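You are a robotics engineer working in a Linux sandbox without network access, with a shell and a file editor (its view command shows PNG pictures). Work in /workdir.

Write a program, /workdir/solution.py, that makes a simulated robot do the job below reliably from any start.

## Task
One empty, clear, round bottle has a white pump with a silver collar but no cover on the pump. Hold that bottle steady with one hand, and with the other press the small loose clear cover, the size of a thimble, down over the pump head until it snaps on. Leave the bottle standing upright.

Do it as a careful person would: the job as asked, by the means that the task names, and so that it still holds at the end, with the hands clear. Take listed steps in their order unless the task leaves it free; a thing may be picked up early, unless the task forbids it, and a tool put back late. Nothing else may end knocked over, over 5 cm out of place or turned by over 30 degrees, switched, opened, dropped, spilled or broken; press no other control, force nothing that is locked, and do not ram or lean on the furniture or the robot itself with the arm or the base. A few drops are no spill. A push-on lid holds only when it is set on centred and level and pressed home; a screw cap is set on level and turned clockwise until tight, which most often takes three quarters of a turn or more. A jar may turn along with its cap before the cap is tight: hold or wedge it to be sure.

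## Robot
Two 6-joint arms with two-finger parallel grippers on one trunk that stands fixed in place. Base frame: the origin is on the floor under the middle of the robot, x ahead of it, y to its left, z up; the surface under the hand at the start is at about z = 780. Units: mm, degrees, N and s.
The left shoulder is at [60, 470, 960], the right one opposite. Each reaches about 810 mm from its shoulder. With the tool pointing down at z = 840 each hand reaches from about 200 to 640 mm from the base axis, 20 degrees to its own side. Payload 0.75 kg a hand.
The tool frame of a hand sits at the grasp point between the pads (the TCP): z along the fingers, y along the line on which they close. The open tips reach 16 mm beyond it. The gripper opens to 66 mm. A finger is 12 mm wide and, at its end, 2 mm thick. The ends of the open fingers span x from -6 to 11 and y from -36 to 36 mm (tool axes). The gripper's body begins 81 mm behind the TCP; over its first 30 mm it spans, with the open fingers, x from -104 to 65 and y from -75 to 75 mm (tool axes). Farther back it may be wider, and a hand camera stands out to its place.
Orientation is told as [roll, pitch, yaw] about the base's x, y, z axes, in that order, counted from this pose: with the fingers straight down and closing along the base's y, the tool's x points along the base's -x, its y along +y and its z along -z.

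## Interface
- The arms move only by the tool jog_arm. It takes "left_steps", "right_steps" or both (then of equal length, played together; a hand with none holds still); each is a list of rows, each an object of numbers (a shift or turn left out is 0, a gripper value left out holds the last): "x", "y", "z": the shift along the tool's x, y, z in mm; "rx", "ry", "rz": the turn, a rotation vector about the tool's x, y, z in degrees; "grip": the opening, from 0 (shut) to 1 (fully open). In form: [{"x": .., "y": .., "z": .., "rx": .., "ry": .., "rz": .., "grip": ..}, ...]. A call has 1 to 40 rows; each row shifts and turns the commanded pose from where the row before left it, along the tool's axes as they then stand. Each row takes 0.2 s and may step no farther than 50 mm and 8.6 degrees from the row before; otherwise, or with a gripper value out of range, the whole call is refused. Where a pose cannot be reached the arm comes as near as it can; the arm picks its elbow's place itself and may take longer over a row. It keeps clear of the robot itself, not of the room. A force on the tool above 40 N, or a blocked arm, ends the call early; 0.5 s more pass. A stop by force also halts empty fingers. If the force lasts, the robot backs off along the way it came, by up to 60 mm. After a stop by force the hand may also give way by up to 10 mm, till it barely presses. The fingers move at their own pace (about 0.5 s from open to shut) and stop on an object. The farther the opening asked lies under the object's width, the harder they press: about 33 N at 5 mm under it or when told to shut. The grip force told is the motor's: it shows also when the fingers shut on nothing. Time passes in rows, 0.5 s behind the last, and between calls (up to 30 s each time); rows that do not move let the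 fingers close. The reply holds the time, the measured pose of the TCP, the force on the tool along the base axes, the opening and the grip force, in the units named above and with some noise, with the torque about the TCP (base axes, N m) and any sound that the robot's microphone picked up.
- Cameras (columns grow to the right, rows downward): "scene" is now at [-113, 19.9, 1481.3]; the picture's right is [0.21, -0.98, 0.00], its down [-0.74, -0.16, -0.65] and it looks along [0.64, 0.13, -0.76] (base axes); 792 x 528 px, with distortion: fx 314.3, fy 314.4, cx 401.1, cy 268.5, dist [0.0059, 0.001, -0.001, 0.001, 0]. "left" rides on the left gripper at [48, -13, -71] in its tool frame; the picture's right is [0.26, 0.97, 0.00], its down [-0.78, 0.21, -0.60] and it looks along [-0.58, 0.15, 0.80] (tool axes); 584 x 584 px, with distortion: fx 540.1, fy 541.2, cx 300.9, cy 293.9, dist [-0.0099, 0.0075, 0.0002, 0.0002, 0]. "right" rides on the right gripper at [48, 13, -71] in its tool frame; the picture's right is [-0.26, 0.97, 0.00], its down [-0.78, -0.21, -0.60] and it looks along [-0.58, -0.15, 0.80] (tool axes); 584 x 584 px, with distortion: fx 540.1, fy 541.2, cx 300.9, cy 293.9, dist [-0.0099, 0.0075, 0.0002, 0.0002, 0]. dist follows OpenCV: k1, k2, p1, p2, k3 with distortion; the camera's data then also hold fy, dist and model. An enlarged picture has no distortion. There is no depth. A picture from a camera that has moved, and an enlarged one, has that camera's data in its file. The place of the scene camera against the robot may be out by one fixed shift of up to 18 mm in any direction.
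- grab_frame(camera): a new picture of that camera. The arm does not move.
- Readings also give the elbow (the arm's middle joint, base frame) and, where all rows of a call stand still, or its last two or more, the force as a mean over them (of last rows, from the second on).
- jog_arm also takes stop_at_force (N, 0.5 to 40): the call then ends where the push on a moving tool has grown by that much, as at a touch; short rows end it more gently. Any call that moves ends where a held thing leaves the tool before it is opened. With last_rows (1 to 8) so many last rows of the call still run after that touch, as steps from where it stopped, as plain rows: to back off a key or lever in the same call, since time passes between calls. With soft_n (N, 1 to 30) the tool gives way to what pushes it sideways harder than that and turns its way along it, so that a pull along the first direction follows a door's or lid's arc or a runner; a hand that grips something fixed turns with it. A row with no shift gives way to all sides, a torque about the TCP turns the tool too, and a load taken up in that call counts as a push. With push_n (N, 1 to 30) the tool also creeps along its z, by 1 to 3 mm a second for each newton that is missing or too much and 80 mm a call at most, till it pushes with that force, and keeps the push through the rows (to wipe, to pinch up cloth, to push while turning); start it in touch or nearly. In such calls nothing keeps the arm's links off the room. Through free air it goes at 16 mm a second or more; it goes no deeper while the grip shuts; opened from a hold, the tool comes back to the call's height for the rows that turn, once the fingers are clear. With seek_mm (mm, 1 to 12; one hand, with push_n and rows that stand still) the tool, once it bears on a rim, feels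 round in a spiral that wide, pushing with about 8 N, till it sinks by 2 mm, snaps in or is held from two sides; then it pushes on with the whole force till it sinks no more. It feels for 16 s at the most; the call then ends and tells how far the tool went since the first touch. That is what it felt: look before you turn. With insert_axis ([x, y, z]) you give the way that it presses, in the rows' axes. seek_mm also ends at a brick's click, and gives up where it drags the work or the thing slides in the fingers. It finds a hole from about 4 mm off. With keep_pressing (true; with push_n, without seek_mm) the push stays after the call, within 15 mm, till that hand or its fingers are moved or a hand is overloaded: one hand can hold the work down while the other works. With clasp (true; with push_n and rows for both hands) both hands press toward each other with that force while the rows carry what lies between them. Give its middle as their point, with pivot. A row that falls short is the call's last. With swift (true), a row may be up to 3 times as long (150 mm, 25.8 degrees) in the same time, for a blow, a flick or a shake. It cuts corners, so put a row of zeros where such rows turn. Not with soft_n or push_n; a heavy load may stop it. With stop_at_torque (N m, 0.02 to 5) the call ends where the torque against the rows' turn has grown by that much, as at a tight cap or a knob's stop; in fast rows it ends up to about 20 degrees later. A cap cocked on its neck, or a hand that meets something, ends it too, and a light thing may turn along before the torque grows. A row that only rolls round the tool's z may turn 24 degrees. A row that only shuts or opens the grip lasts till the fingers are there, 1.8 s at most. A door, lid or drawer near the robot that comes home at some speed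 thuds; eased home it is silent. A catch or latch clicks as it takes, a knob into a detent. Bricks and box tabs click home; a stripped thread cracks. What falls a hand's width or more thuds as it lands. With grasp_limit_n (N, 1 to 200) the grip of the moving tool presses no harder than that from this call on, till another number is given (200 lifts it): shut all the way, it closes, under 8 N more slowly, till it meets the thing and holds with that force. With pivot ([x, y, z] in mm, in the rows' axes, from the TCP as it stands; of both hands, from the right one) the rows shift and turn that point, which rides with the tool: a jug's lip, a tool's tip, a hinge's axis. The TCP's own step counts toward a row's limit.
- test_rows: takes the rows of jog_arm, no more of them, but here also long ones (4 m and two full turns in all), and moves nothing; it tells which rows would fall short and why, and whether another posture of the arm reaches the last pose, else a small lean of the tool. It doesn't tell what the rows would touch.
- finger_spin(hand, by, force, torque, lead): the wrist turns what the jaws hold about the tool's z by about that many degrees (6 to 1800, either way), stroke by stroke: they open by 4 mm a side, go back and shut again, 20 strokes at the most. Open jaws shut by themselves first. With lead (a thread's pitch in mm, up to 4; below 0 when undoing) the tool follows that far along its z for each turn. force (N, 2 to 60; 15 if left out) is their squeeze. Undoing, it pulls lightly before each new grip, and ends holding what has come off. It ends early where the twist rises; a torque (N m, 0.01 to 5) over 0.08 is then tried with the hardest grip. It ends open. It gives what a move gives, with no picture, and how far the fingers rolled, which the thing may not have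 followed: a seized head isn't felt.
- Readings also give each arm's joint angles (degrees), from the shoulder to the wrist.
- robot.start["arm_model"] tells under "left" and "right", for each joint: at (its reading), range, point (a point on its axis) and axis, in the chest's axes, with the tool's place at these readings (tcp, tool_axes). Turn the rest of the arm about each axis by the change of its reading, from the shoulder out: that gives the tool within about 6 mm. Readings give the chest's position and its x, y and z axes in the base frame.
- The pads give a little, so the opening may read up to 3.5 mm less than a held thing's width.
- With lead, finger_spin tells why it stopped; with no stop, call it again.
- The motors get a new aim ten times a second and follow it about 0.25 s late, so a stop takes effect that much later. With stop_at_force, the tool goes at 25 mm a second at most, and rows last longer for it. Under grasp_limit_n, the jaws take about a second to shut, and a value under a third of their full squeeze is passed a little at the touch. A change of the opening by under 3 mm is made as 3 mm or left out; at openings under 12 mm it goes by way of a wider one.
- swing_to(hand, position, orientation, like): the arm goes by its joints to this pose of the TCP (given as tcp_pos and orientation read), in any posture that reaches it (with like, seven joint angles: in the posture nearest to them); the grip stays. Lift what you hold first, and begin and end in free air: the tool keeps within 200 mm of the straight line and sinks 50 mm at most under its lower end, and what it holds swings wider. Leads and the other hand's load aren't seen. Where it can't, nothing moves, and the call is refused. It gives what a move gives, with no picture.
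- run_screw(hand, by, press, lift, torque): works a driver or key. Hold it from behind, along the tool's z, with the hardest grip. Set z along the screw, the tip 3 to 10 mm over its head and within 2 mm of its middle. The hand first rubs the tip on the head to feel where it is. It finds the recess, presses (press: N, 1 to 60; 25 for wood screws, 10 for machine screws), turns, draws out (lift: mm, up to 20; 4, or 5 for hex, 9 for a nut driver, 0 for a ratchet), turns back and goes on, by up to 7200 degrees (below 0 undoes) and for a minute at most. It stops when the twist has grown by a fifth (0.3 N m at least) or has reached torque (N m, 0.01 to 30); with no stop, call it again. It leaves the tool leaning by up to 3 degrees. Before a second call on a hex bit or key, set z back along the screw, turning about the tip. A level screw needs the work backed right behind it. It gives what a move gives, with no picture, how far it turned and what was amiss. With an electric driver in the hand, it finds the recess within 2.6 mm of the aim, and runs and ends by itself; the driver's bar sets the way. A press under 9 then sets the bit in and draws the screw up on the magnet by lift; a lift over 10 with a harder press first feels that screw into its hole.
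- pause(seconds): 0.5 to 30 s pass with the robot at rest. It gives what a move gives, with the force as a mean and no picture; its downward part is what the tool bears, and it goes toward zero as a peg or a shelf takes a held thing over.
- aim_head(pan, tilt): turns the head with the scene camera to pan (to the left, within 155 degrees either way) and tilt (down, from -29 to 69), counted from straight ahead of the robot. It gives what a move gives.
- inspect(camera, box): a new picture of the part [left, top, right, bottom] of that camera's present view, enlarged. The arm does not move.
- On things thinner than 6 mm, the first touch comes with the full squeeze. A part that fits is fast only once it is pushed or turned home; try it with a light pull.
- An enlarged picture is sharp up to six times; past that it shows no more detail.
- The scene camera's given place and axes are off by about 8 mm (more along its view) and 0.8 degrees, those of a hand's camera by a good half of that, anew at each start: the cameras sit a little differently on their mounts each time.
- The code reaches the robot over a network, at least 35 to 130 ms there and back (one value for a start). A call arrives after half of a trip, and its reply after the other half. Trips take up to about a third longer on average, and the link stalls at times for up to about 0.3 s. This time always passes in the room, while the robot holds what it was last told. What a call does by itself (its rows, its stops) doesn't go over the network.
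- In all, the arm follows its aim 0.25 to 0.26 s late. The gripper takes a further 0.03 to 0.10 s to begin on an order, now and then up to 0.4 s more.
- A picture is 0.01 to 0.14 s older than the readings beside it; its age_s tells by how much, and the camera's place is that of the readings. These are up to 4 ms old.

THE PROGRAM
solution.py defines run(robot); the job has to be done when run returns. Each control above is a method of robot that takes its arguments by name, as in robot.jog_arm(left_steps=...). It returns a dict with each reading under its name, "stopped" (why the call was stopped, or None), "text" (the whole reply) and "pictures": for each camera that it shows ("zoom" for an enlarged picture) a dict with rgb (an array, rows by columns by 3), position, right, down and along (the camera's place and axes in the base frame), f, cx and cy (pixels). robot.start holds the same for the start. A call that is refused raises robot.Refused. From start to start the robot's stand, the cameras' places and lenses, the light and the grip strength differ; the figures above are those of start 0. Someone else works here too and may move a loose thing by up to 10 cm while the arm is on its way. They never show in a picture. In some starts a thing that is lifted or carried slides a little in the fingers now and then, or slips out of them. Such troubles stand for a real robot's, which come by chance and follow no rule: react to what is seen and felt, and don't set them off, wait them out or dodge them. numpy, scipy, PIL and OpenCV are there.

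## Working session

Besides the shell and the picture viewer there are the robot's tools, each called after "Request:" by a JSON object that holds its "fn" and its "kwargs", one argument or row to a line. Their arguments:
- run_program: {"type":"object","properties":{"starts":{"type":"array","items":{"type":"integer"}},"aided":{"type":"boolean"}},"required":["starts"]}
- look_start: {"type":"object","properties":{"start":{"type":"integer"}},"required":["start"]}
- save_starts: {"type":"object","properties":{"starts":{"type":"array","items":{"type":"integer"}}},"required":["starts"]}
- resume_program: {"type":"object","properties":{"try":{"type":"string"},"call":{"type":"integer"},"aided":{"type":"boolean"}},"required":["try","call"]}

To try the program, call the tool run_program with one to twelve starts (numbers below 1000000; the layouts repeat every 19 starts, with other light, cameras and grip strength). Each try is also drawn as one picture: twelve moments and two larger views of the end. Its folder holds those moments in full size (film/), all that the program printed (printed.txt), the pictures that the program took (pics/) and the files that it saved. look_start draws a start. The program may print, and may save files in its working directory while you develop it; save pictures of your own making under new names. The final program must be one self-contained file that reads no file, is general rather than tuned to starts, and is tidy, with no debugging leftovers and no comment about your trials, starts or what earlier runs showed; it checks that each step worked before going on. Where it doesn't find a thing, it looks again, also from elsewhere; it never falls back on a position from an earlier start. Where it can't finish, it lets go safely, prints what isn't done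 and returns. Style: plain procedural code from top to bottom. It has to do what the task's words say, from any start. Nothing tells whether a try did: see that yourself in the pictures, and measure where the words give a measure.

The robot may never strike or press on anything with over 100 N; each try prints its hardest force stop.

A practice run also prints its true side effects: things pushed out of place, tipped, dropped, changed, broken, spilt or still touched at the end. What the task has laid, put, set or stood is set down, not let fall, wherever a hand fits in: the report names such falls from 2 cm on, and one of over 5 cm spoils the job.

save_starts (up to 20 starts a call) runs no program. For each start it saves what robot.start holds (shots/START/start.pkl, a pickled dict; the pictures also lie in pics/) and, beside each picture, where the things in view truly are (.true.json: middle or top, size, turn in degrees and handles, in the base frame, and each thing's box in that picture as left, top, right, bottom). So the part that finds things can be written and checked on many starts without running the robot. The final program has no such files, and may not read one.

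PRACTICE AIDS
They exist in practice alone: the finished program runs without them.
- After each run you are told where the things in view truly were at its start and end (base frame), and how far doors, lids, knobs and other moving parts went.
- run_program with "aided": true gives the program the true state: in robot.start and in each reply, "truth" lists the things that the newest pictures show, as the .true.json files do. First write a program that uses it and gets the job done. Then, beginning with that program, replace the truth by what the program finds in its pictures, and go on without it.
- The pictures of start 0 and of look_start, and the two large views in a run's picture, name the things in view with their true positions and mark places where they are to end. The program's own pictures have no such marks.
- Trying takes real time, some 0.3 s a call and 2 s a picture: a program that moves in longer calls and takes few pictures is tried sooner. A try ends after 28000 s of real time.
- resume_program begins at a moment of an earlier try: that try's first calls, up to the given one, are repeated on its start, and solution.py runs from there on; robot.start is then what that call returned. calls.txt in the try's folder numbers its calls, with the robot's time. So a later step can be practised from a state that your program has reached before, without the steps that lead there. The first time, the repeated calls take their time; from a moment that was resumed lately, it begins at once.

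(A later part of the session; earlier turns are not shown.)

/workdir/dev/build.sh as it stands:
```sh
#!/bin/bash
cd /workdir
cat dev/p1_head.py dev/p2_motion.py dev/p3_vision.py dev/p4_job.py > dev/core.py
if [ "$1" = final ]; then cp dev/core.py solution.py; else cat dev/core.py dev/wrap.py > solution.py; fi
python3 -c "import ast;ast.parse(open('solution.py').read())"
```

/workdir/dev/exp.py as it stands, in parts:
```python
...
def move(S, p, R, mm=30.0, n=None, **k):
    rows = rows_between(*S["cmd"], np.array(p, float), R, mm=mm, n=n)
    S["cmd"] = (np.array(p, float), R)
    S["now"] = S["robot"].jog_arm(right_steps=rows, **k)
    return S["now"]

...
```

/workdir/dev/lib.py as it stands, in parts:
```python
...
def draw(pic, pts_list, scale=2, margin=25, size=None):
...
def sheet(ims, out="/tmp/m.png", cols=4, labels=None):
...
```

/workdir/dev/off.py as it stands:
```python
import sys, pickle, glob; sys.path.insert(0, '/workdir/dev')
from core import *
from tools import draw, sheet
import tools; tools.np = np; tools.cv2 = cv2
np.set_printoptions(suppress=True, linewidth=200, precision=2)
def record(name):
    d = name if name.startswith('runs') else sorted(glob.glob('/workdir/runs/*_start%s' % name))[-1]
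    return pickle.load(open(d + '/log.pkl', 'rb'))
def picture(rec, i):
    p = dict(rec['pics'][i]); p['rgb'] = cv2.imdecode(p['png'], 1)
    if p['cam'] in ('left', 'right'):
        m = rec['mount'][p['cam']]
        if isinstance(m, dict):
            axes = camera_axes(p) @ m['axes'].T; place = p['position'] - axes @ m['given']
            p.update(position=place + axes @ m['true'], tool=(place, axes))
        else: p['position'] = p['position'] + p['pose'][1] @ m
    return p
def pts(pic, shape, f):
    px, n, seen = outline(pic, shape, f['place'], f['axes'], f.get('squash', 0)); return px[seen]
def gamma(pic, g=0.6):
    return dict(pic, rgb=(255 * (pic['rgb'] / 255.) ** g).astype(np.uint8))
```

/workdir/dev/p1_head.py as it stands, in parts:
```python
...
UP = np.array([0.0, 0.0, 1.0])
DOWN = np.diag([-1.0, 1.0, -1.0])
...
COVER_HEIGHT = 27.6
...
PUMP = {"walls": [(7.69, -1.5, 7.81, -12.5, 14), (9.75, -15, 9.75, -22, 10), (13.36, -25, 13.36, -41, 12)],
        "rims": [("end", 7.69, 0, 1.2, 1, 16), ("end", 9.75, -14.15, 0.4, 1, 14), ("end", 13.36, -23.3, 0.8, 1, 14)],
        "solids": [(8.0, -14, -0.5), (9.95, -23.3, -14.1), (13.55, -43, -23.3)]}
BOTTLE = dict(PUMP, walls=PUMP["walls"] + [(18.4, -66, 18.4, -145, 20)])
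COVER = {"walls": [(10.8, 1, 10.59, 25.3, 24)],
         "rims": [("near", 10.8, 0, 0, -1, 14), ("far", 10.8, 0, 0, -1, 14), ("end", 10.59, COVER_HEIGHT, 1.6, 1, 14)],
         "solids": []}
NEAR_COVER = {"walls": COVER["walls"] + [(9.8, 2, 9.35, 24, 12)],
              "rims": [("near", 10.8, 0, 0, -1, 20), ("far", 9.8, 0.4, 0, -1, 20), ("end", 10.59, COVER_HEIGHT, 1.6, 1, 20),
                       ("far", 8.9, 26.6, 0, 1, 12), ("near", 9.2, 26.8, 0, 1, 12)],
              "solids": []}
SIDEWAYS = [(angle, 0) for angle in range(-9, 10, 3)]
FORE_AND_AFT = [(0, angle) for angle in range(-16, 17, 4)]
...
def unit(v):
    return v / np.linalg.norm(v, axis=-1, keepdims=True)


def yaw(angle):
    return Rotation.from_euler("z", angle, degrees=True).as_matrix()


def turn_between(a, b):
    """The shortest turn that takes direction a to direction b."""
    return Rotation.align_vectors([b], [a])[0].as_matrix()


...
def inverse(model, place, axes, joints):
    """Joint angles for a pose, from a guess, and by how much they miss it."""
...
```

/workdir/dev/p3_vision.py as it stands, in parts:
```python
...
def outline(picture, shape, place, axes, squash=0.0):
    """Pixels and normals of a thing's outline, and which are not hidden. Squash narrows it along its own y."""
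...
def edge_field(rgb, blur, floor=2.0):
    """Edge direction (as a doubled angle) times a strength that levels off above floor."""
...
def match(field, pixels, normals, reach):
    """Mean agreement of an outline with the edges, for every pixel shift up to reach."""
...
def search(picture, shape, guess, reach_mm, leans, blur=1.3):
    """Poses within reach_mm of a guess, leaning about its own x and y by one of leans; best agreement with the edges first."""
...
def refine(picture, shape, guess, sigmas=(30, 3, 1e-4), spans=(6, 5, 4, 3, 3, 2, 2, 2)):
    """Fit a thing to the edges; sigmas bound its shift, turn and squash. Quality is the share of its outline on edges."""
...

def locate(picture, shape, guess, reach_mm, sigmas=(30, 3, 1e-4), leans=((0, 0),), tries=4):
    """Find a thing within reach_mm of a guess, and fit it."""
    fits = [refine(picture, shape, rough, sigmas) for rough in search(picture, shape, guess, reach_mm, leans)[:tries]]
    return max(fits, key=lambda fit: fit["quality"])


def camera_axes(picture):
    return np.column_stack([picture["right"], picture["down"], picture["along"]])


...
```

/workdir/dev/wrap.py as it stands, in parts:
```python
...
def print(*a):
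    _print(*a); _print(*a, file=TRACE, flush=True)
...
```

```bash
cd /workdir && for s in 14 15 16; do echo "== $s"; grep -E "hold_bottle|scene" runs/012_start$s/trace.txt | cut -c1-140; done; echo; sed -n '/set_cover/,$p' runs/012_start21/trace.txt | grep -v see_held | cut -c1-170
```

```text
== 14
    scene (np.float32(0.79188097), array([502.02122675, -75.76344017, 933.        ]))
    scene (np.float32(0.9209517), array([ 332.71902771, -104.29265656,  780.        ]))
  pic 9 hold_bottle BOTTLE: [528.9 -47.  946.1] lean [-4.   1.4] sq 0.000 score 0.67 q 0.41
    scene (np.float32(0.7842524), array([502.07807381, -75.08571044, 933.        ]))
    scene (np.float32(0.60408986), array([640.69227878,  59.52999862, 780.        ]))
  pic 12 hold_bottle BOTTLE: [531.9 -46.9 947.9] lean [-4.5  1.7] sq 0.000 score 0.67 q 0.41
    scene (np.float32(0.788512), array([502.07807381, -75.08571044, 933.        ]))
    scene (np.float32(0.5893746), array([603.8328674 ,  57.84854488, 780.        ]))
  pic 15 hold_bottle BOTTLE: [529.6 -46.5 946.4] lean [-4.  2.] sq 0.000 score 0.68 q 0.43
    scene (np.float32(0.8073621), array([502.07807381, -75.08571044, 933.        ]))
    scene (np.float32(0.5996735), array([557.84474919, -72.07779022, 780.        ]))
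== 15
    scene (np.float32(0.7651767), array([502.15255019, -25.99265911, 933.        ]))
    scene (np.float32(0.8959939), array([340.80466118, -56.12760948, 780.        ]))
  pic 9 hold_bottle BOTTLE: [485.6 -51.7 949.6] lean [-6.8  1.6] sq 0.000 score 0.61 q 0.49
    scene (np.float32(0.79138), array([504.37789865, -26.78883296, 933.        ]))
    scene (np.float32(0.60403436), array([561.77818263, -38.77153826, 780.        ]))
  pic 12 hold_bottle BOTTLE: [487.1 -52.7 950.2] lean [-7.6  2. ] sq 0.000 score 0.61 q 0.48
    scene (np.float32(0.7657842), array([504.37789865, -26.78883296, 933.        ]))
    scene (np.float32(0.6051877), array([559.36056755, -19.21851932, 780.        ]))
  pic 15 hold_bottle BOTTLE: [485.4 -51.2 948.3] lean [-5.   1.2] sq 0.000 score 0.62 q 0.45
    scene (np.float32(0.807834), array([504.37789865, -26.78883296, 933.        ]))
    scene (np.float32(0.62157536), array([560.58251375, -20.12206503, 780.        ]))
== 16
    scene (np.float32(0.81167436), array([523.39007128, -71.56493338, 933.        ]))
    scene (np.float32(0.93836355), array([ 356.3349145 , -104.18111105,  780.        ]))
  pic 9 hold_bottle BOTTLE: [505.8 -96.2 946.9] lean [-8.8  1.3] sq 0.000 score 0.54 q 0.66
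  pic 10 hold_bottle BOTTLE: [518.3 -94.8 960.5] lean [-5.4  0.3] sq 0.000 score 0.47 q 0.37
    scene (np.float32(0.7902789), array([523.5736751, -71.5065378, 933.       ]))
    scene (np.float32(0.61919224), array([571.66273718, -86.95886313, 780.        ]))
  pic 13 hold_bottle BOTTLE: [493.7 -84.6 936.3] lean [-7. -2.] sq 0.000 score 0.52 q 0.66
  pic 14 hold_bottle BOTTLE: [492.5 -84.2 937.3] lean [-5.2 -3.7] sq 0.000 score 0.62 q 0.68
  pic 15 hold_bottle BOTTLE: [492.5 -82.3 935. ] lean [-4.7 -4.6] sq -0.000 score 0.56 q 0.75
  pic 16 hold_bottle BOTTLE: [492.8 -81.8 934.8] lean [-4.7 -4.7] sq -0.000 score 0.57 q 0.76
  pic 17 hold_bottle BOTTLE: [491.8 -80.7 936.4] lean [-4.9 -4.6] sq -0.000 score 0.66 q 0.76

    held [16.3  0.1 18. ] [-0.664 -0.008 -0.747] 19.9 still 0.66 moved 0.67 [16.4  0.  17.9] [-0.668 -0.003 -0.743]
  pic 14 set_cover PUMP: [497.7 -63.  941.8] lean [-3.   1.2] sq -0.000 score 0.83 q 0.89
  TRUTH cap [489.0, -78.0, 967.0] tilt 0
      steer miss [ 0.3 -0.3  0.6] [-0.1 -0.2  0. ] call 40
    held [16.3  0.1 18. ] [-0.664 -0.008 -0.747] 19.9 still 0.56 moved 0.59 [16.6  0.1 17.7] [-0.671 -0.003 -0.741]
  pic 15 set_cover PUMP: [498.8 -63.4 939.4] lean [-3.9  1.2] sq -0.000 score 0.63 q 0.91
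  TRUTH cap [500.0, -69.0, 957.0] tilt 1
      steer miss [1.8 0.1 1.2] [ 0.4 -0.7  0. ] call 42
    held [16.3  0.1 18. ] [-0.664 -0.008 -0.747] 19.9 still 0.59 moved 0.60 [16.5  0.  17.8] [-0.67  -0.002 -0.742]
  pic 16 set_cover PUMP: [498.5 -64.  939. ] lean [-4.1  0.9] sq -0.000 score 0.57 q 0.88
    off [-0.6  0.1  9.1] true [-0.7  0.7  9.3]
  TRUTH cap [503.0, -68.0, 951.0] tilt 1
      trim [ 2.3 -0.5 -6.2] -> [0.5 1.6 1.6] in 4 call 47
    held [16.3  0.1 18. ] [-0.664 -0.008 -0.747] 20.6 still 0.57 moved 0.58 [16.5 -0.  17.7] [-0.67  -0.001 -0.742]
  pic 17 set_cover PUMP: [497.5 -64.3 938.9] lean [-4.1  0.7] sq -0.000 score 0.68 q 0.92
    off [-0.6 -2.2  1.3] true [-0.6 -2.2  2.3]
      trim [-0.5  1.3  1.6] -> [-0.   0.3  1.1] in 1 call 49
    held [16.3  0.1 18. ] [-0.664 -0.008 -0.747] 20.6 still 0.58 moved 0.59 [16.5 -0.  17.7] [-0.671 -0.001 -0.741]
  pic 18 set_cover PUMP: [497.4 -64.4 939.3] lean [-4.2  0.6] sq -0.000 score 0.67 q 0.89
    off [-0.3 -1.1  1.9] true [0.  0.  2.3]
      trim [-0.1  0.3  1.4] -> [-0.1  0.3  1.4] in 0 call 50
    held [16.3  0.1 18. ] [-0.664 -0.008 -0.747] 20.6 still 0.55 moved 0.59 [16.6 -0.  17.7] [-0.671 -0.001 -0.741]
  pic 19 set_cover PUMP: [497.6 -64.5 939.4] lean [-4.2  0.6] sq -0.000 score 0.69 q 0.91
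    off [-0.1 -0.8  2.5] true [0.  0.  3.3]
      trim [0.  0.2 1.5] -> [0.  0.2 1.5] in 0 call 51
    held [16.3  0.1 18. ] [-0.664 -0.008 -0.747] 20.6 still 0.57 moved 0.58 [16.6  0.  17.6] [-0.669 -0.    -0.742]
  pic 20 set_cover PUMP: [497.8 -64.4 938.8] lean [-4.2  0.6] sq -0.000 score 0.70 q 0.92
    off [ 0.  -0.8  3. ] true [0.  0.  3.3]
      trim [0.3 0.3 1. ] -> [-0.3 -0.1 -1. ] in 3 call 55
  TRUTH cap [503.0, -70.0, 947.0] tilt 1
      trim [  0.4  -0.2 -10. ] -> [-1.2 -0.5 -5.4] in 2 call 57
    held [16.3  0.1 18. ] [-0.664 -0.008 -0.747] 21.0 still 0.60 moved 0.57 [16.6  0.  17.7] [-0.669 -0.001 -0.742]
  pic 21 set_cover PUMP: [497.7 -64.4 938.7] lean [-4.2  0.6] sq -0.000 score 0.70 q 0.91
    off [ 1.5 -2.  -0.4] true [ 1.5 -1.3  0.3]
  TRUTH cap [502.0, -70.0, 933.0] tilt 3
      trim [ -0.9  -0.6 -12.6] -> [-0.1 -0.7  2.4] in 2 call 60
    held [15.9  0.1 16.9] [-0.676 -0.011 -0.736] 21.0 still 0.38 moved 0.58 [15.9  0.1 16.9] [-0.676 -0.011 -0.736]
SLID [-0.4  0.   1.1] 0.9 still 0.38 moved 0.58 pic 22
  pic 22 set_cover PUMP: [497.6 -63.9 938.2] lean [-4.1  0.4] sq -0.000 score 0.62 q 0.50
    off [ -0.2  -1.  -13.9] true [  0.1  -1.4 -13.7]
  TRUTH cap [502.0, -69.0, 924.0] tilt 6
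      trim [ 0.8  0.  -8.2] -> [ 1.4 -0.5  2.7] in 2 call 63
  TRUTH cap [501.0, -70.0, 925.0] tilt 0
  pic 23 set_cover PUMP: [496.4 -64.1 938.5] lean [-3.7  0.1] sq -0.000 score 0.76 q 0.75
  pic 23 set_cover COVER: [498.1 -64.2 916.1] lean [-2.9  0.7] sq 0.000 score 0.68 q 0.64
    set [  0.2  -0.1 -22.4] [ -0.7  -0.7 -21.7]
      steer miss [ 1.8  1.6 10.4] [ 0.7 -0.7 -0.1] call 66
      steer miss [-0.2 -1.7 -6.4] [-0.7  0.4 -0.4] call 68
      trim [  0.   -2.  -12.5] -> [-0.5  0.3  1. ] in 2 call 71
      trim [-0.2  0.3 -4. ] -> [ 0.7  0.1 -2.1] in 1 call 72
    press 4 [-0.8 -0.1  0.7] [-4.3, -4.0, 8.2]
    press 8 [-0.4  0.7  0.3] [3.9, 2.0, 15.1]
    press 12 [-0.8  1.2 -0. ] [-0.9, 0.1, 18.7]
    press 16 [-0.7  1.3 -0.3] [-5.9, -6.2, 17.6]
  CALL 77 press_cover/bear_down/command STOP None ['heard: snap']
    press 20 [-0.5  1.3 -1.4] [-3.6, -4.9, 23.6]
press 20 [-3.6, -4.9, 23.6]
      steer miss [ 2.3  2.  13.4] [ 1.2 -1.3  0.1] call 79
RESULT snapped True
END [501. -69. 924.] 0 [501. -69. 853.] 0 calls 84 pics 26
```

```bash
cd /workdir && cat > /tmp/a.py <<'E'
import sys; sys.path.insert(0,'/workdir/dev')
from off import *
ims=[];lab=[]
for s in (14,15,16):
    r=record('runs/012_start%d'%s)
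    for f in [f for f in r['fits'] if f[1]=='BOTTLE'][:3]:
        p=picture(r,f[0])
        im=draw(gamma(p),[(pts(p,BOTTLE,f[5]),(255,0,0)),(pts(p,BOTTLE,f[2]),(0,255,0))],margin=600,size=450)
        ims.append(im); lab.append((s,f[0]))
sheet(ims,cols=3,labels=lab)
E
python3 /tmp/a.py
```

```text
(no output)
```

View /tmp/m.png

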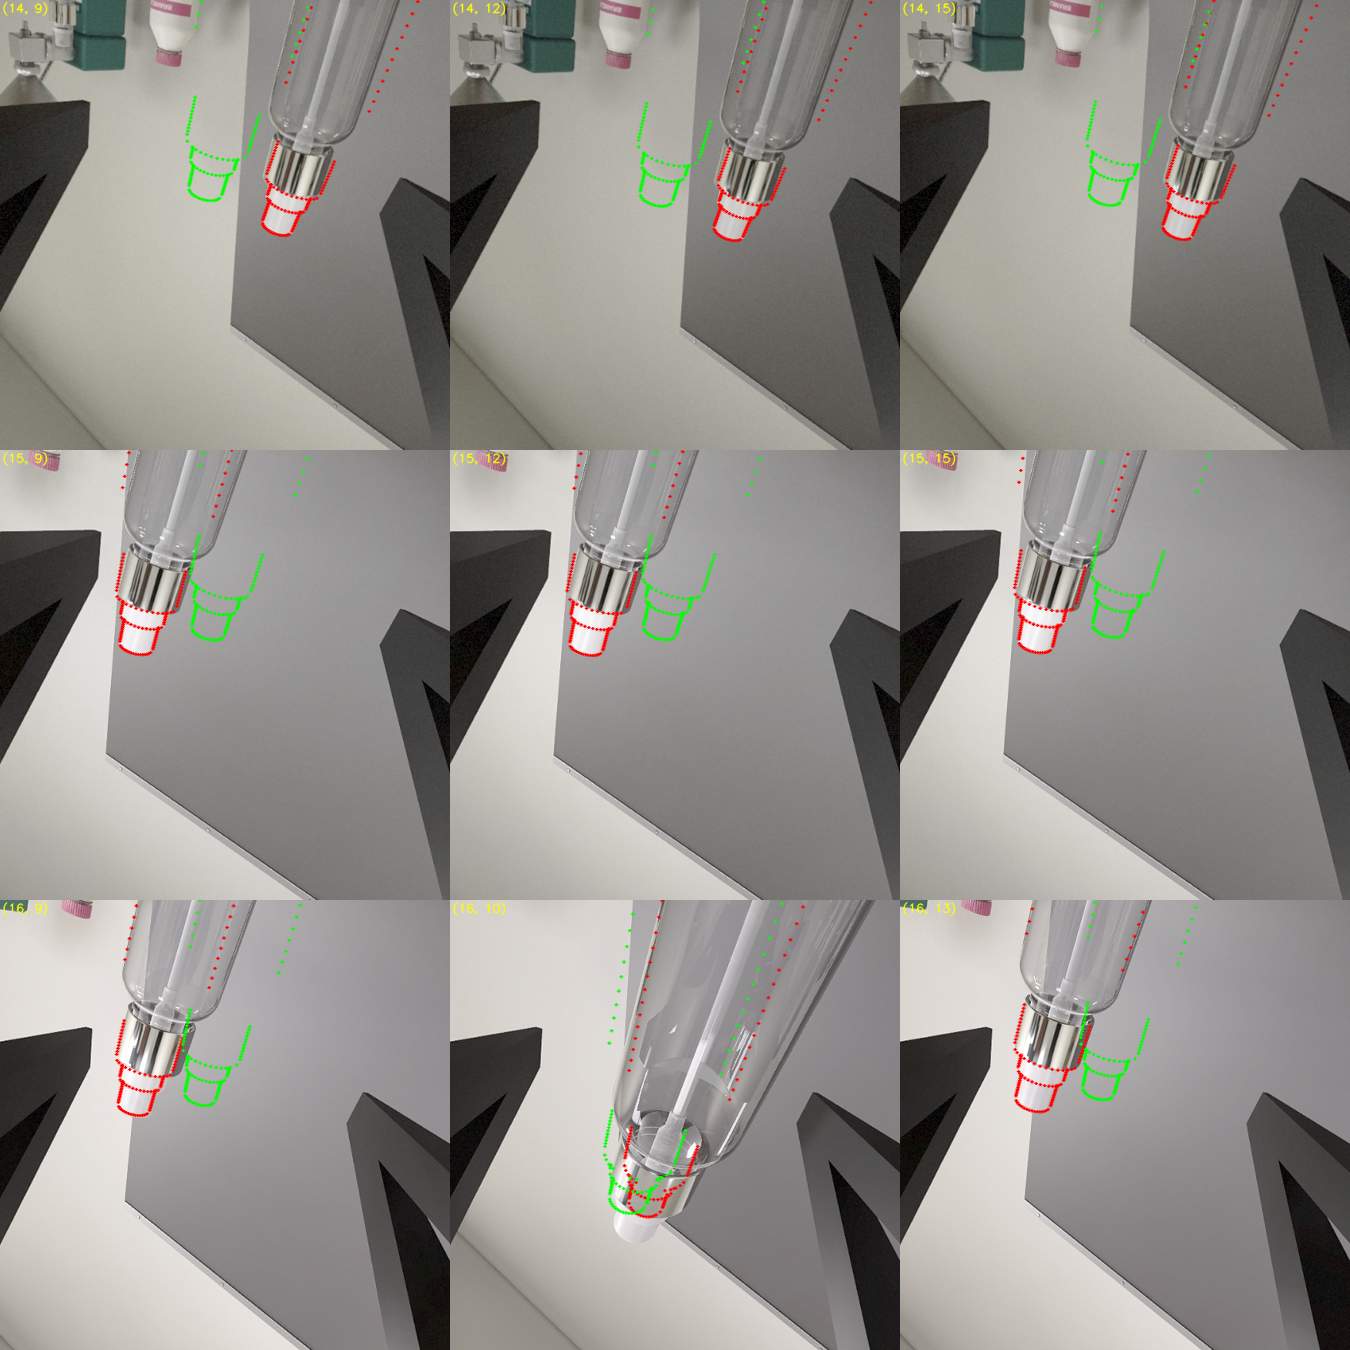

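```bash
cd /workdir && cat > /tmp/a.py <<'E'
import sys; sys.path.insert(0,'/workdir/dev')
from off import *
import glob
r=record('runs/012_start21')
def P(c):
    d=c[3]; return np.array(d['right_tcp_pos']), Rotation.from_euler("xyz", d["right_orientation"], degrees=True).as_matrix()@DOWN
held=np.array([16.3,0.1,18]); pump=np.array([497.7,-64.4,938.8]); ax=yaw(42)@np.eye(3); up=unit(np.array([-np.radians(4.2),np.radians(.6),1])); A=turn_between(UP,up)@ax
m=r['model']['right']
for k in range(39,64):
    c=r['calls'][k]
    if c[0]!='jog_arm': continue
    p,R=P(c); j=inverse(m,p,R,c[3]['right_joint angles'])[0]
    aim=r['calls'][k+1][4]['right']; ja=inverse(m,*aim,j)[0]
    print(k+1,c[1][-22:],'rim',(A.T@(p+R@held-pump)).round(1),'j',j[[0,1,3,4,5,6]].round(2),'lead',(ja-j)[[0,1,3,4,5,6]].round(2),'F',c[3]['right_force'])
E
python3 /tmp/a.py
```

```text
40 er/turn_joints/command rim [-13.5   1.3  21.1] j [44.51 20.39 87.28 -7.77 29.68  6.21] lead [ 0.1   0.77 -0.67 -0.06  0.04 -0.06] F [-11.9, -12.2, -3.4]
42 er/turn_joints/command rim [-0.1  1.3 10.5] j [44.62 23.59 84.2  -8.91 29.69  6.84] lead [-0.    0.69 -0.38 -0.44 -0.98  0.13] F [-11.8, -11.7, -0.8]
44 im/turn_joints/command rim [2.4 0.2 4.5] j [44.44 24.41 84.08 -8.96 28.86  6.74] lead [-0.11  0.57 -0.26 -0.39 -0.65  0.22] F [-11.5, -9.4, 0.8]
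45 im/turn_joints/command rim [3.1 0.1 4.7] j [44.4  24.43 84.1  -8.9  28.61  6.54] lead [-0.1   0.47 -0.25 -0.45  0.06  0.42] F [-3.3, -1.7, 3.3]
46 im/turn_joints/command rim [ 2.2 -0.6  3.7] j [44.38 24.5  83.99 -9.03 29.07  6.74] lead [-0.06  0.28 -0.11 -0.31  0.28  0.21] F [-6.0, -3.7, -1.0]
47 im/turn_joints/command rim [-0.6 -1.   2.6] j [44.41 24.45 83.92 -9.1  30.09  6.66] lead [ 0.11 -1.29 -0.03 -0.24 -0.33  0.3 ] F [4.2, 2.4, -2.7]
49 im/turn_joints/command rim [-0.3 -0.   3.1] j [44.51 24.43 83.9  -9.1  30.03  6.66] lead [ 0.13 -1.38 -0.01 -0.23 -0.41  0.29] F [3.2, 0.9, -5.5]
53 im/turn_joints/command rim [0.3 0.4 4.6] j [44.57 24.37 83.8  -9.18 30.01  6.78] lead [ 0.07 -1.37  0.08 -0.15 -0.5   0.17] F [-0.4, -2.2, -5.7]
54 im/turn_joints/command rim [0.5 0.5 5. ] j [44.57 24.32 83.84 -9.21 29.91  6.83] lead [-0.13 -1.29  0.04 -0.12 -0.37  0.13] F [3.8, 3.5, -3.2]
55 im/turn_joints/command rim [ 0.5 -0.2  5. ] j [44.49 24.32 83.83 -9.09 29.92  6.65] lead [-0.1  -1.21  0.06 -0.24 -0.3   0.3 ] F [4.2, 5.1, -1.2]
56 im/turn_joints/command rim [ 1.4 -1.   0.4] j [44.38 24.85 83.8  -9.2  29.53  6.99] lead [-0.03  0.69  0.11 -0.14 -0.09 -0.04] F [-6.5, -7.2, 0.8]
57 im/turn_joints/command rim [ 1.6 -0.8  0.3] j [44.38 24.89 83.78 -9.07 29.49  6.58] lead [ 0.16  1.12  0.16 -0.27  0.19  0.37] F [-0.5, -1.6, 8.7]
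59 im/turn_joints/command rim [ 2.1 -0.6 -1.7] j [44.39 25.16 83.69 -9.18 29.43  6.84] lead [ 0.16  1.99  0.31 -0.15  0.38  0.11] F [-2.3, -4.3, 13.2]
60 im/turn_joints/command rim [  0.4   0.6 -14.5] j [44.5  26.37 83.72 -9.48 29.52  7.24] lead [ 0.08  1.68  0.32  0.15  0.62 -0.28] F [-7.7, -9.4, 8.9]
62 im/turn_joints/command rim [ -0.7   2.4 -26.8] j [44.56 27.67 83.46 -9.19 29.77  7.14] lead [-0.22  1.24  0.59 -0.14 -0.02 -0.19] F [-7.5, -6.4, 8.0]
63 im/turn_joints/command rim [ -0.2   2.  -25.4] j [44.43 27.58 83.34 -8.53 29.82  6.31] lead [-0.25 -1.45  0.68 -0.8  -0.28  0.64] F [9.7, 11.8, -1.0]
64 set_cover/set_grip rim [ -1.3  -0.3 -27. ] j [44.32 27.54 83.72 -9.27 29.62  6.88] lead [-0.15 -1.41  0.31 -0.07 -0.09  0.07] F [12.4, 12.6, -0.4]
```

```bash
cd /workdir && cat > /tmp/a.py <<'E'
import sys; sys.path.insert(0,'/workdir/dev')
from off import *
import glob
def P(c):
    d=c[3]; return np.array(d['right_tcp_pos']), Rotation.from_euler("xyz", d["right_orientation"], degrees=True).as_matrix()@DOWN
rows=[]
for d in sorted(glob.glob('runs/012_*')+glob.glob('runs/011_*')):
    r=record(d); m=r['model']['right']; prev=None
    for k,c in enumerate(r['calls'][:-1]):
        if 'right_tcp_pos' not in c[3]: continue
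        p,R=P(c); j=inverse(m,p,R,c[3]['right_joint angles'])[0]
        if prev is not None and c[0]=='jog_arm' and 'right_steps' in c[2] and 'set_cover' in c[1] and 'trim' in c[1] and p[2]>950:
            ja=inverse(m,*r['calls'][k+1][4]['right'],j)[0]
            rows.append(np.r_[ja-prev,j-prev])
        prev=j
rows=np.array(rows); print(len(rows))
W=430; S=np.full((2*W,3*W,3),255,np.uint8)
for n,(jn,lim) in enumerate(((0,0.6),(1,3),(3,1),(4,1.2),(5,2),(6,1.2))):
    ox,oy=n%3*W,n//3*W; f=lambda x,y:(int(ox+W/2+x/lim*W/2*0.95),int(oy+W/2-y/lim*W/2*0.95))
    for a,b in (((-lim,0),(lim,0)),((0,-lim),(0,lim)),((-lim,-lim),(lim,lim))): cv2.line(S,f(*a),f(*b),(180,180,180),1)
    cv2.putText(S,'j%d lim %.1f'%(jn,lim),(ox+10,oy+20),0,0.5,(0,0,0),1)
    for q in rows:
        col=(255,0,0) if q[8]>0.15 else (0,0,255) if q[1]<-1 else (0,160,0)
        cv2.circle(S,f(np.clip(q[jn],-lim,lim),np.clip(q[7+jn],-lim,lim)),3,col,-1)
from PIL import Image; Image.fromarray(S).save('/tmp/m.png')
E
python3 /tmp/a.py
```

```text
127
```

View /tmp/m.png

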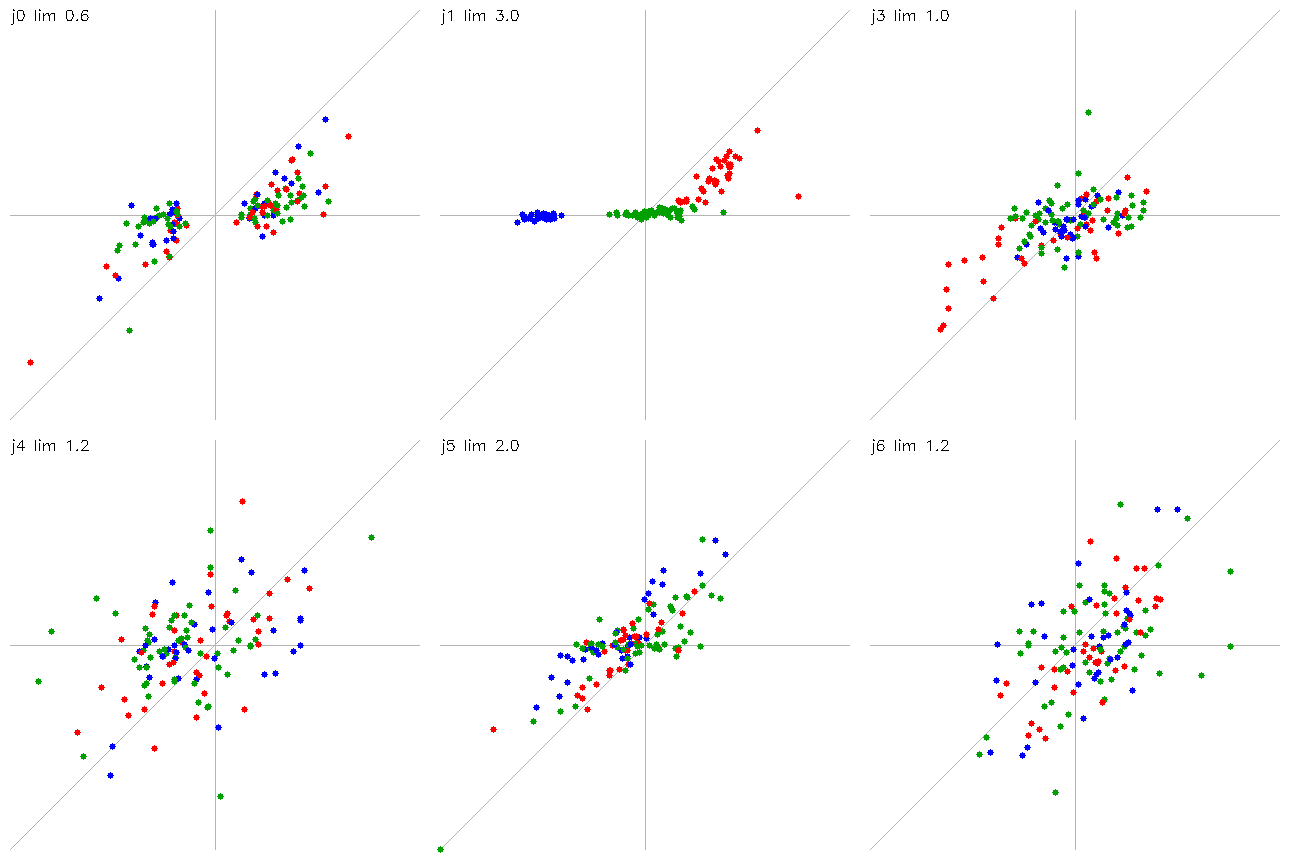

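```bash
cd /workdir && python3 - <<'E'
s=open('dev/p3_vision.py').read()
old=s[s.index('def locate('):s.index('def camera_axes')]
new='''def locate(picture, shape, guess, reach_mm, sigmas=(30, 3, 1e-4), leans=((0, 0),)):
    """Find a thing within reach_mm of a guess, and fit it."""
    if reach_mm > 10:
        guess = dict(guess, place=search(picture, shape, guess, reach_mm, leans[::2])[0]["place"])
    starts = search(picture, shape, guess, min(reach_mm, 10), leans)[:6]
    return max((refine(picture, shape, start, sigmas) for start in starts), key=lambda fit: fit["quality"])


'''
open('dev/p3_vision.py','w').write(s.replace(old,new))
s=open('dev/p1_head.py').read()
s=s.replace("range(-9, 10, 3)]","range(-8, 9, 2)]")
open('dev/p1_head.py','w').write(s)
E
dev/build.sh; cat > /tmp/a.py <<'E'
import sys,time; sys.path.insert(0,'/workdir/dev')
from off import *
import glob
r=record('runs/012_start21')
c=r['calls'][76]; print({k:v for k,v in c[3].items() if not k.startswith(('left','right'))})
for d in sorted(glob.glob('runs/012_*')):
    r=record(d); out=[]
    t=time.time()
    for f in [f for f in r['fits'] if f[1]=='BOTTLE'][:3]:
        p=picture(r,f[0]); g=locate(p,BOTTLE,f[2],f[3][0],leans=SIDEWAYS)
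        out.append('q%.2f(%.2f) %s %s'%(g['quality'],f[5]['quality'],g['place'].round(0),np.degrees(g['axes'][:2,2]).round(0)))
    print(d[9:],' | '.join(out),'%.0fs'%(time.time()-t))
    fs=[f for f in r['fits'] if f[1]=='PUMP']
    if not fs: continue
    pump=fs[-1][5]; out=[]
    for i in (fs[-1][0],len(r['pics'])-1):
        p=picture(r,i); g=locate(p,PUMP,pump,12)
        for sh in (COVER,NEAR_COVER):
            h=locate(p,sh,dict(g,place=g['place']-22.8*g['axes'][:,2]),3,(1.0,0.5,1e-4))
            out.append('q%.2f/%.2f %s'%(g['quality'],h['quality'],(g['axes'].T@(h['place']-g['place'])).round(1)))
    print('      seat',' | '.join(out))
E
python3 /tmp/a.py
```

```text
{'stopped': None, 'text': "t: 90.9\nleft_tcp_pos: [493.2, -77.5, 861.4]\nleft_orientation: [78.7, -88.1, -115.2]\nleft_force: [-0.3, 0.9, 3.3]\nleft_moment: [0.02, 0.01, -0.07]\nleft_finger_gap: 35.3\nleft_grasp_force: 13.7\nleft_joint angles: [57.5, 58.5, 0.0, 74.0, -150.3, 46.1, 156.7]\nleft_elbow: [213.8, 228.0, 1066.1]\nright_tcp_pos: [491.7, -64.5, 959.9]\nright_orientation: [-5.7, -38.7, 46.2]\nright_force: [-3.6, -4.9, 23.6]\nright_moment: [0.23, -0.09, 0.06]\nright_finger_gap: 0.0\nright_grasp_force: 20.5\nright_joint angles: [44.8, 25.2, 0.0, 82.5, -8.7, 33.9, 6.2]\nright_elbow: [189.1, -342.1, 1206.0]\nright joints allow a turn about the tool's z of: [170.0, -180.0]\nchest position: [-0.5, -0.1, 960.0]\nchest axes: [[1.0, 0.0, 0.0005], [0.0, 1.0, 0.0], [-0.0005, 0.0, 1.0]]\nhead pan, tilt: [0.0, 48.4]\nheard: snap", 't': 90.9, 'chest position': [-0.5, -0.1, 960.0], 'chest axes': [[1.0, 0.0, 0.0005], [0.0, 1.0, 0.0], [-0.0005, 0.0, 1.0]], 'head pan, tilt': [0.0, 48.4], 'heard': 'snap'}
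start11 q0.90(0.90) [510. -52. 924.] [1. 0.] | q0.89(0.90) [511. -53. 926.] [2. 0.] | q0.73(0.84) [511. -56. 929.] [2. 1.] 3s
      seat q0.81/0.61 [  0.5  -0.5 -22.7] | q0.81/0.56 [  0.6  -0.5 -22.7] | q0.96/0.72 [  2.1  -0.2 -24.2] | q0.96/0.69 [  2.1  -0.2 -24.2]
start13 q0.81(0.69) [497. -24. 939.] [-2.  1.] | q0.81(0.58) [499. -24. 940.] [-3.  1.] | q0.70(0.70) [499. -24. 939.] [-2.  1.] 3s
      seat q0.88/0.61 [ -0.    0.  -22.3] | q0.88/0.59 [  0.1  -0.  -22.4] | q0.90/0.79 [  2.2  -0.3 -24.2] | q0.90/0.69 [  2.2  -0.3 -24.2]
start14 q0.95(0.41) [523. -44. 942.] [-0.  5.] | q0.88(0.41) [524. -44. 942.] [-1.  5.] | q0.93(0.43) [523. -44. 942.] [-0.  5.] 7s
start15 q0.92(0.49) [482. -50. 947.] [-8. -2.] | q0.91(0.48) [483. -50. 947.] [-7. -2.] | q0.94(0.45) [483. -50. 946.] [-7. -2.] 8s
start16 q0.75(0.66) [490. -82. 933.] [-5. -4.] | q0.44(0.37) [511. -95. 973.] [-11.  -3.] | q0.78(0.66) [491. -82. 933.] [-5. -4.] 5s
      seat q0.90/0.78 [  0.4  -0.  -22.4] | q0.90/0.70 [  0.6  -0.  -22.5] | q0.77/0.68 [  3.4  -0.7 -24.7] | q0.77/0.62 [  2.3  -0.5 -24.2]
start18 q0.77(0.77) [481. -91. 939.] [-4. -1.] | q0.77(0.78) [482. -89. 939.] [-5. -1.] | q0.92(0.91) [483. -87. 939.] [-4. -2.] 3s
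      seat q0.86/0.77 [  0.2   0.  -22.4] | q0.86/0.66 [  0.3  -0.  -22.4] | q0.96/0.78 [  1.7  -0.4 -24. ] | q0.96/0.66 [  1.8  -0.3 -24.1]
start19 q0.93(0.93) [550. -70. 936.] [-3. -1.] | q0.90(0.91) [549. -69. 935.] [-1. -1.] | q0.94(0.94) [549. -70. 935.] [-1. -1.] 3s
      seat q0.84/0.50 [ -0.1  -0.1 -22.4] | q0.84/0.50 [  2.5  -0.6 -22.8] | q0.87/0.67 [  0.9  -0.1 -23.7] | q0.87/0.61 [  1.6  -0.1 -23.9]
start20 q0.79(0.80) [493. -18. 922.] [ 0. -1.] | q0.86(0.86) [493. -18. 922.] [ 1. -1.] | q0.88(0.88) [494. -18. 924.] [ 1. -1.] 3s
      seat q0.81/0.71 [ -0.3  -0.1 -22.4] | q0.81/0.62 [ -0.3  -0.1 -22.4] | q0.96/0.64 [ -0.5   0.  -23.5] | q0.96/0.56 [  2.1  -0.2 -24. ]
start21 q0.92(0.93) [491. -83. 937.] [-4.  0.] | q0.91(0.91) [491. -80. 935.] [-2. -0.] | q0.84(0.84) [492. -79. 934.] [-2. -0.] 3s
      seat q0.76/0.63 [  0.2  -0.2 -22.5] | q0.76/0.53 [  0.3  -0.2 -22.5] | q0.85/0.65 [  0.1  -0.2 -23.4] | q0.85/0.56 [  0.3  -0.2 -23.5]
start7 q0.88(0.89) [512.  -3. 932.] [1. 2.] | q0.86(0.86) [513.  -3. 933.] [1. 2.] | q0.84(0.84) [512.  -4. 933.] [1. 2.] 4s
      seat q0.91/0.81 [  0.3  -0.1 -22.5] | q0.91/0.67 [  0.2  -0.  -22.4] | q0.93/0.73 [  1.8  -0.2 -24.1] | q0.93/0.58 [  0.4  -0.1 -23.8]
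start8 q0.83(0.83) [521. -51. 944.] [-1.  3.] | q0.89(0.89) [520. -52. 942.] [-1.  4.] | q0.85(0.85) [520. -52. 941.] [-1.  3.] 3s
      seat q0.79/0.62 [ -0.3   0.  -22.2] | q0.79/0.55 [ -0.3   0.1 -22.2] | q0.88/0.56 [ -0.1  -0.1 -23.5] | q0.88/0.56 [  0.7  -0.2 -23.6]
start9 q0.81(0.70) [545. -77. 938.] [-1.  1.] | q0.87(0.87) [546. -76. 937.] [-2.  1.] | q0.81(0.81) [547. -75. 937.] [-2.  1.] 3s
      seat q0.78/0.48 [  0.   -0.1 -22.3] | q0.78/0.48 [  0.   -0.  -22.3] | q0.86/0.64 [  0.9  -0.1 -23.6] | q0.86/0.62 [  0.9  -0.1 -23.7]
```

```bash
cd /workdir && cat > /tmp/a.py <<'E'
import sys,time; sys.path.insert(0,'/workdir/dev')
from off import *
import glob
r=record('runs/012_start21')
print([ (c[0],[k for k in c[3] if not k.startswith(('left','right'))], 'right_tcp_pos' in c[3]) for c in r['calls'][2:6]])
print([c[3]['text'] for c in r['calls'] if c[0]=='grab_frame'][-1])
for d in sorted(glob.glob('runs/012_*')):
    r=record(d); out=[]
    A=yaw(42)
    for i,q in enumerate(r['pics']):
        if q['cam']=='right' and 'set_cover' in q['who']:
            p=picture(r,i); pt=np.array([16,0,17.])
            out.append((A.T@(p['tool'][0]+p['tool'][1]@pt-q['pose'][0]-q['pose'][1]@pt)).round(1))
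    print(d[9:],*out)
E
python3 /tmp/a.py
```

```text
[('aim_head', ['stopped', 'text', 't', 'chest position', 'chest axes', 'head pan, tilt'], True), ('grab_frame', ['stopped', 'text', 'taken'], False), ('inspect', ['stopped', 'text', '3.36 times; it has an f, cx and cy of its own'], False), ('jog_arm', ['stopped', 'text', 't', 'chest position', 'chest axes', 'head pan, tilt'], True)]
taken
start11 [0.2 1.4 1.2] [-0.4  1.2  1.2] [-0.1  1.3  0.8] [-0.5  1.4  0.7] [-0.7  1.5  0.9] [-0.6  1.4  0.8] [-0.9  1.4  0.8] [-0.5  1.4  0.8]
start13 [0.5 0.9 0.7] [-0.2  0.8  0.8] [-0.2  1.   0.5] [0.1 1.  0.7] [-0.2  0.9  0.6] [-0.3  1.   0.6] [-0.3  0.9  0.7]
start14
start15
start16 [1.  0.7 0.7] [0.4 0.6 0.6] [0.7 0.4 0.6] [0.5 0.4 0.1] [0.6 0.6 0.3] [0.3 0.4 0.7] [0.7 0.9 0.6] [0.4 0.2 0.3] [0.4 0.4 0.3] [0.6 0.7 0.5]
start18 [0.1 0.5 0.6] [-0.5  0.2 -0.1] [-0.6  0.   0.3] [-0.6  0.4  0.3] [-1.1  0.6  0.1] [-0.9  0.6  0.7] [-0.8  0.4  0.4] [-1.5  0.2 -0.2] [-0.9  0.2  0. ] [-0.8  0.4  0.1]
start19 [ 0.6 -1.2 -0.9] [ 0.  -0.9 -1.1] [-0.2 -1.  -1.1] [-0.5 -1.  -1.2] [-0.1 -1.  -1.1] [-0.2 -1.3 -2. ] [-0.6 -0.8 -1.2]
start20 [0.3 0.5 1. ] [-0.7  0.4  0.5] [-0.4  0.3  0.7] [-1.3  0.4  0.3] [-0.7  0.8  0.7] [-0.7  0.7  0.7] [-0.8  0.1 -0.1] [-0.8  0.5  0.6] [-1.   0.7  0.3]
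start21 [ 0.8 -1.4 -0.8] [ 0.5 -1.2 -1.4] [ 0.5 -1.5 -1.1] [ 0.1 -1.1 -1. ] [-0.1 -1.  -0.6] [ 0.1 -0.8 -0. ] [ 0.5 -0.9 -0. ] [-0.2 -1.2 -0.8] [ 0.  -1.2 -1. ] [-0.2 -1.  -0.8]
start7 [1.3 0.  0.3] [ 1.3 -0.2 -0.1] [ 1.4  0.1 -0.1] [ 1.1 -0.1  0.1] [ 1.4 -0.1  0.2] [ 1.4 -0.2  0. ] [ 1.3 -0.3 -0.2] [ 1.1 -0.1 -0.1] [ 1.2  0.1 -0. ] [ 1.3 -0.  -0.1]
start8 [0.9 0.1 1.1] [0.6 0.  0.4] [0.6 0.4 1.2] [0.5 0.3 1.1] [0.3 0.4 0.9] [0.4 0.3 0.7] [0.4 0.4 0.8] [0.6 0.1 0.9]
start9 [ 1.5  0.  -0.4] [ 0.7 -0.2 -0. ] [ 0.8 -0.2 -0.5] [ 0.7 -0.1 -0.3] [ 0.9 -0.  -0.5] [ 0.6 -0.2 -0.2] [ 0.6 -0.2 -0.2] [ 0.5 -0.1 -0.4] [ 0.7 -0.  -0.4] [ 0.6 -0.2 -0.6]
```

```bash
cd /workdir && cat > /tmp/a.py <<'E'
import sys,time; sys.path.insert(0,'/workdir/dev')
from off import *
for s in (11,21,7):
    r=record('runs/012_start%d'%s); m=r['mount']['right']
    print(s,'start given',m['given'],'true',m['true'])
    for i,q in enumerate(r['pics']):
        if q['cam']=='right' and i in (2,4,6,8,14,16,18,len(r['pics'])-1):
            p,R=q['pose']; print('   ',i,R.T@(q['position']-p),Rotation.from_matrix(m['axes']@(R.T@camera_axes(q)).T).as_rotvec(degrees=True))
E
python3 /tmp/a.py; grep " off " runs/012_start11/trace.txt
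```

```text
11 start given [ 49.37  11.89 -70.84] true [ 43.11  10.83 -74.05]
    2 [ 49.58  12.51 -71.4 ] [0.07 0.06 0.3 ]
    4 [ 49.08  12.6  -72.06] [ 0.08 -0.06  0.05]
    6 [ 49.16  12.78 -71.72] [ 0.06 -0.06  0.03]
    8 [ 49.01  12.19 -72.38] [ 0.04 -0.11 -0.04]
    14 [ 48.39  13.09 -71.61] [ 0.16 -0.03 -0.05]
    16 [ 48.92  13.15 -71.45] [ 0.05  0.03 -0.  ]
    18 [ 49.27  13.41 -71.96] [ 0.02 -0.01 -0.01]
    23 [ 49.39  13.4  -71.56] [0.04 0.   0.01]
21 start given [ 46.75  12.99 -70.95] true [ 48.04   8.45 -68.11]
    2 [ 47.88  12.34 -69.4 ] [0.06 0.08 0.31]
    4 [ 46.94  12.46 -70.01] [-0.   -0.03  0.06]
    6 [ 47.2   12.38 -70.14] [ 0.01 -0.04  0.05]
    8 [ 47.22  12.24 -70.59] [-0.06 -0.09 -0.01]
    14 [ 46.68  11.7  -69.77] [ 0.    0.01 -0.15]
    16 [ 47.19  11.55 -69.7 ] [-0.03 -0.    0.05]
    18 [ 47.25  12.13 -70.52] [-0.04 -0.01  0.01]
    25 [ 47.2   11.85 -70.19] [-0.   -0.05  0.04]
7 start given [ 48.47  14.16 -71.1 ] true [ 49.08  14.42 -70.69]
    2 [ 48.09  14.28 -70.38] [-0.03  0.06  0.13]
    4 [ 47.79  14.49 -70.28] [-0.07  0.   -0.05]
    6 [ 48.07  14.03 -70.46] [0.04 0.07 0.01]
    8 [ 47.55  13.84 -70.99] [-0.   -0.09 -0.03]
    14 [ 47.29  14.08 -70.41] [ 0.   -0.02  0.  ]
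    16 [ 47.41  14.09 -70.08] [ 0.06 -0.03  0.02]
    18 [ 47.25  13.9  -70.38] [ 0.05 -0.03 -0.04]
    25 [ 47.26  14.09 -70.49] [-0.02 -0.04 -0.01]
    off [-0.   1.8 12.2] true [ 0.6  2.2 13.3]
    off [-0.8  1.9  3.7] true [-0.1  2.8  4.3]
    off [-0.3  0.7  5.3] true [-0.1  1.4  6.3]
    off [ 0.1  1.  -3.1] true [ 1.3  1.5 -2.7]
    off [  1.2   1.2 -11.6] true [  1.3   1.5 -10.7]
```

```bash
cd /workdir && cat > /tmp/a.py <<'E'
import sys,time; sys.path.insert(0,'/workdir/dev')
from off import *
import glob
def seat_of(picture, pump, shape):
    field = edge_field(picture["rgb"], 1.0)
    scores = []
    for depth in np.arange(10, 26, 0.1):
        pixels, normals, seen = outline(picture, shape, pump["place"] - depth * pump["axes"][:, 2], pump["axes"])
        scores.append((match(field, pixels, normals, 0).max(), depth))
    return max(scores)
CROWN={"walls":[(10.65, 17, 10.59, 25.3, 10)],"rims":[("end", 10.59, COVER_HEIGHT, 1.6, 1, 20)],"solids":[]}
for d in sorted(glob.glob('runs/012_*')):
    r=record(d); out=[]
    fs=[f for f in r['fits'] if f[1]=='PUMP']
    if not fs: continue
    pump=fs[-1][5]; out=[]
    bs=[f for f in r['fits'] if f[1]=='BOTTLE']
    for i,g0 in ((fs[-1][0],pump),(len(r['pics'])-2,pump),(len(r['pics'])-1,pump),(fs[0][0],fs[0][5]),(fs[1][0],fs[1][5]),(bs[-4][0],bs[-4][5])):
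        p=picture(r,i); g=locate(p,PUMP,g0,12)
        out.append('q%.2f %.2f@%.1f %.2f@%.1f'%(g['quality'],*seat_of(p,g,COVER),*seat_of(p,g,CROWN)))
    print(d[14:],' | '.join(out))
E
python3 /tmp/a.py
```

```text
11 q0.81 0.36@22.4 0.54@22.4 | q0.85 0.45@22.5 0.79@22.7 | q0.96 0.69@23.2 0.88@23.5 | q0.93 0.12@25.6 -0.04@12.8 | q0.97 0.15@14.6 0.37@14.6 | q0.90 0.10@25.8 -0.01@25.7
13 q0.88 0.67@22.4 0.81@22.2 | q0.92 0.63@22.5 0.94@22.3 | q0.90 0.73@23.2 0.93@23.7 | q0.88 0.13@25.2 -0.02@11.9 | q0.95 0.15@15.6 0.32@15.2 | q0.88 0.30@25.9 0.47@23.2
16 q0.90 0.81@22.5 0.98@22.4 | q0.91 0.57@22.1 0.90@22.0 | q0.77 0.79@23.3 0.96@23.6 | q0.91 0.08@24.9 -0.02@14.3 | q0.97 0.08@25.7 -0.03@24.7 | q0.86 0.13@20.5 0.01@10.5
18 q0.86 0.79@22.3 0.97@22.4 | q0.82 0.46@22.5 0.83@22.5 | q0.96 0.78@23.4 0.95@23.5 | q0.89 0.22@25.3 0.10@25.9 | q0.85 0.06@11.2 0.08@11.5 | q0.83 0.22@25.5 0.16@18.1
19 q0.84 0.63@22.3 0.77@22.4 | q0.89 0.59@22.4 0.75@22.2 | q0.87 0.67@23.4 0.93@23.3 | q0.93 0.22@25.4 0.02@14.2 | q0.93 0.06@25.9 -0.00@17.0 | q0.92 0.07@21.3 0.11@22.5
20 q0.81 0.72@22.5 0.96@22.4 | q0.88 0.48@22.3 0.78@22.6 | q0.96 0.65@24.6 0.82@23.5 | q0.94 0.18@25.0 0.06@17.7 | q0.92 0.12@11.7 0.20@16.9 | q0.91 0.18@25.2 0.16@17.8
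21 q0.76 0.74@22.5 0.81@22.4 | q0.88 0.51@22.2 0.88@22.2 | q0.85 0.64@23.1 0.79@23.4 | q0.89 0.16@24.9 0.01@21.4 | q0.91 0.12@11.5 0.21@10.5 | q0.90 0.11@21.5 0.09@22.3
7 q0.91 0.82@22.4 0.97@22.4 | q0.77 0.54@22.1 0.90@22.3 | q0.93 0.71@23.7 0.93@23.6 | q0.85 0.21@25.5 0.28@15.9 | q0.85 0.04@12.4 0.05@15.2 | q0.89 0.07@21.1 -0.02@18.8
8 q0.79 0.73@22.3 0.89@22.2 | q0.91 0.58@22.2 0.91@22.3 | q0.88 0.65@23.1 0.83@23.7 | q0.86 0.00@25.1 -0.03@10.4 | q0.89 0.07@12.2 0.02@12.5 | q0.90 0.04@25.9 0.02@24.0
9 q0.78 0.62@22.2 0.90@22.2 | q0.89 0.39@22.2 0.72@22.3 | q0.86 0.69@23.0 0.93@23.5 | q0.92 0.20@25.0 0.07@21.3 | q0.91 0.15@16.4 0.15@16.5 | q0.91 0.25@21.6 0.25@25.9
```

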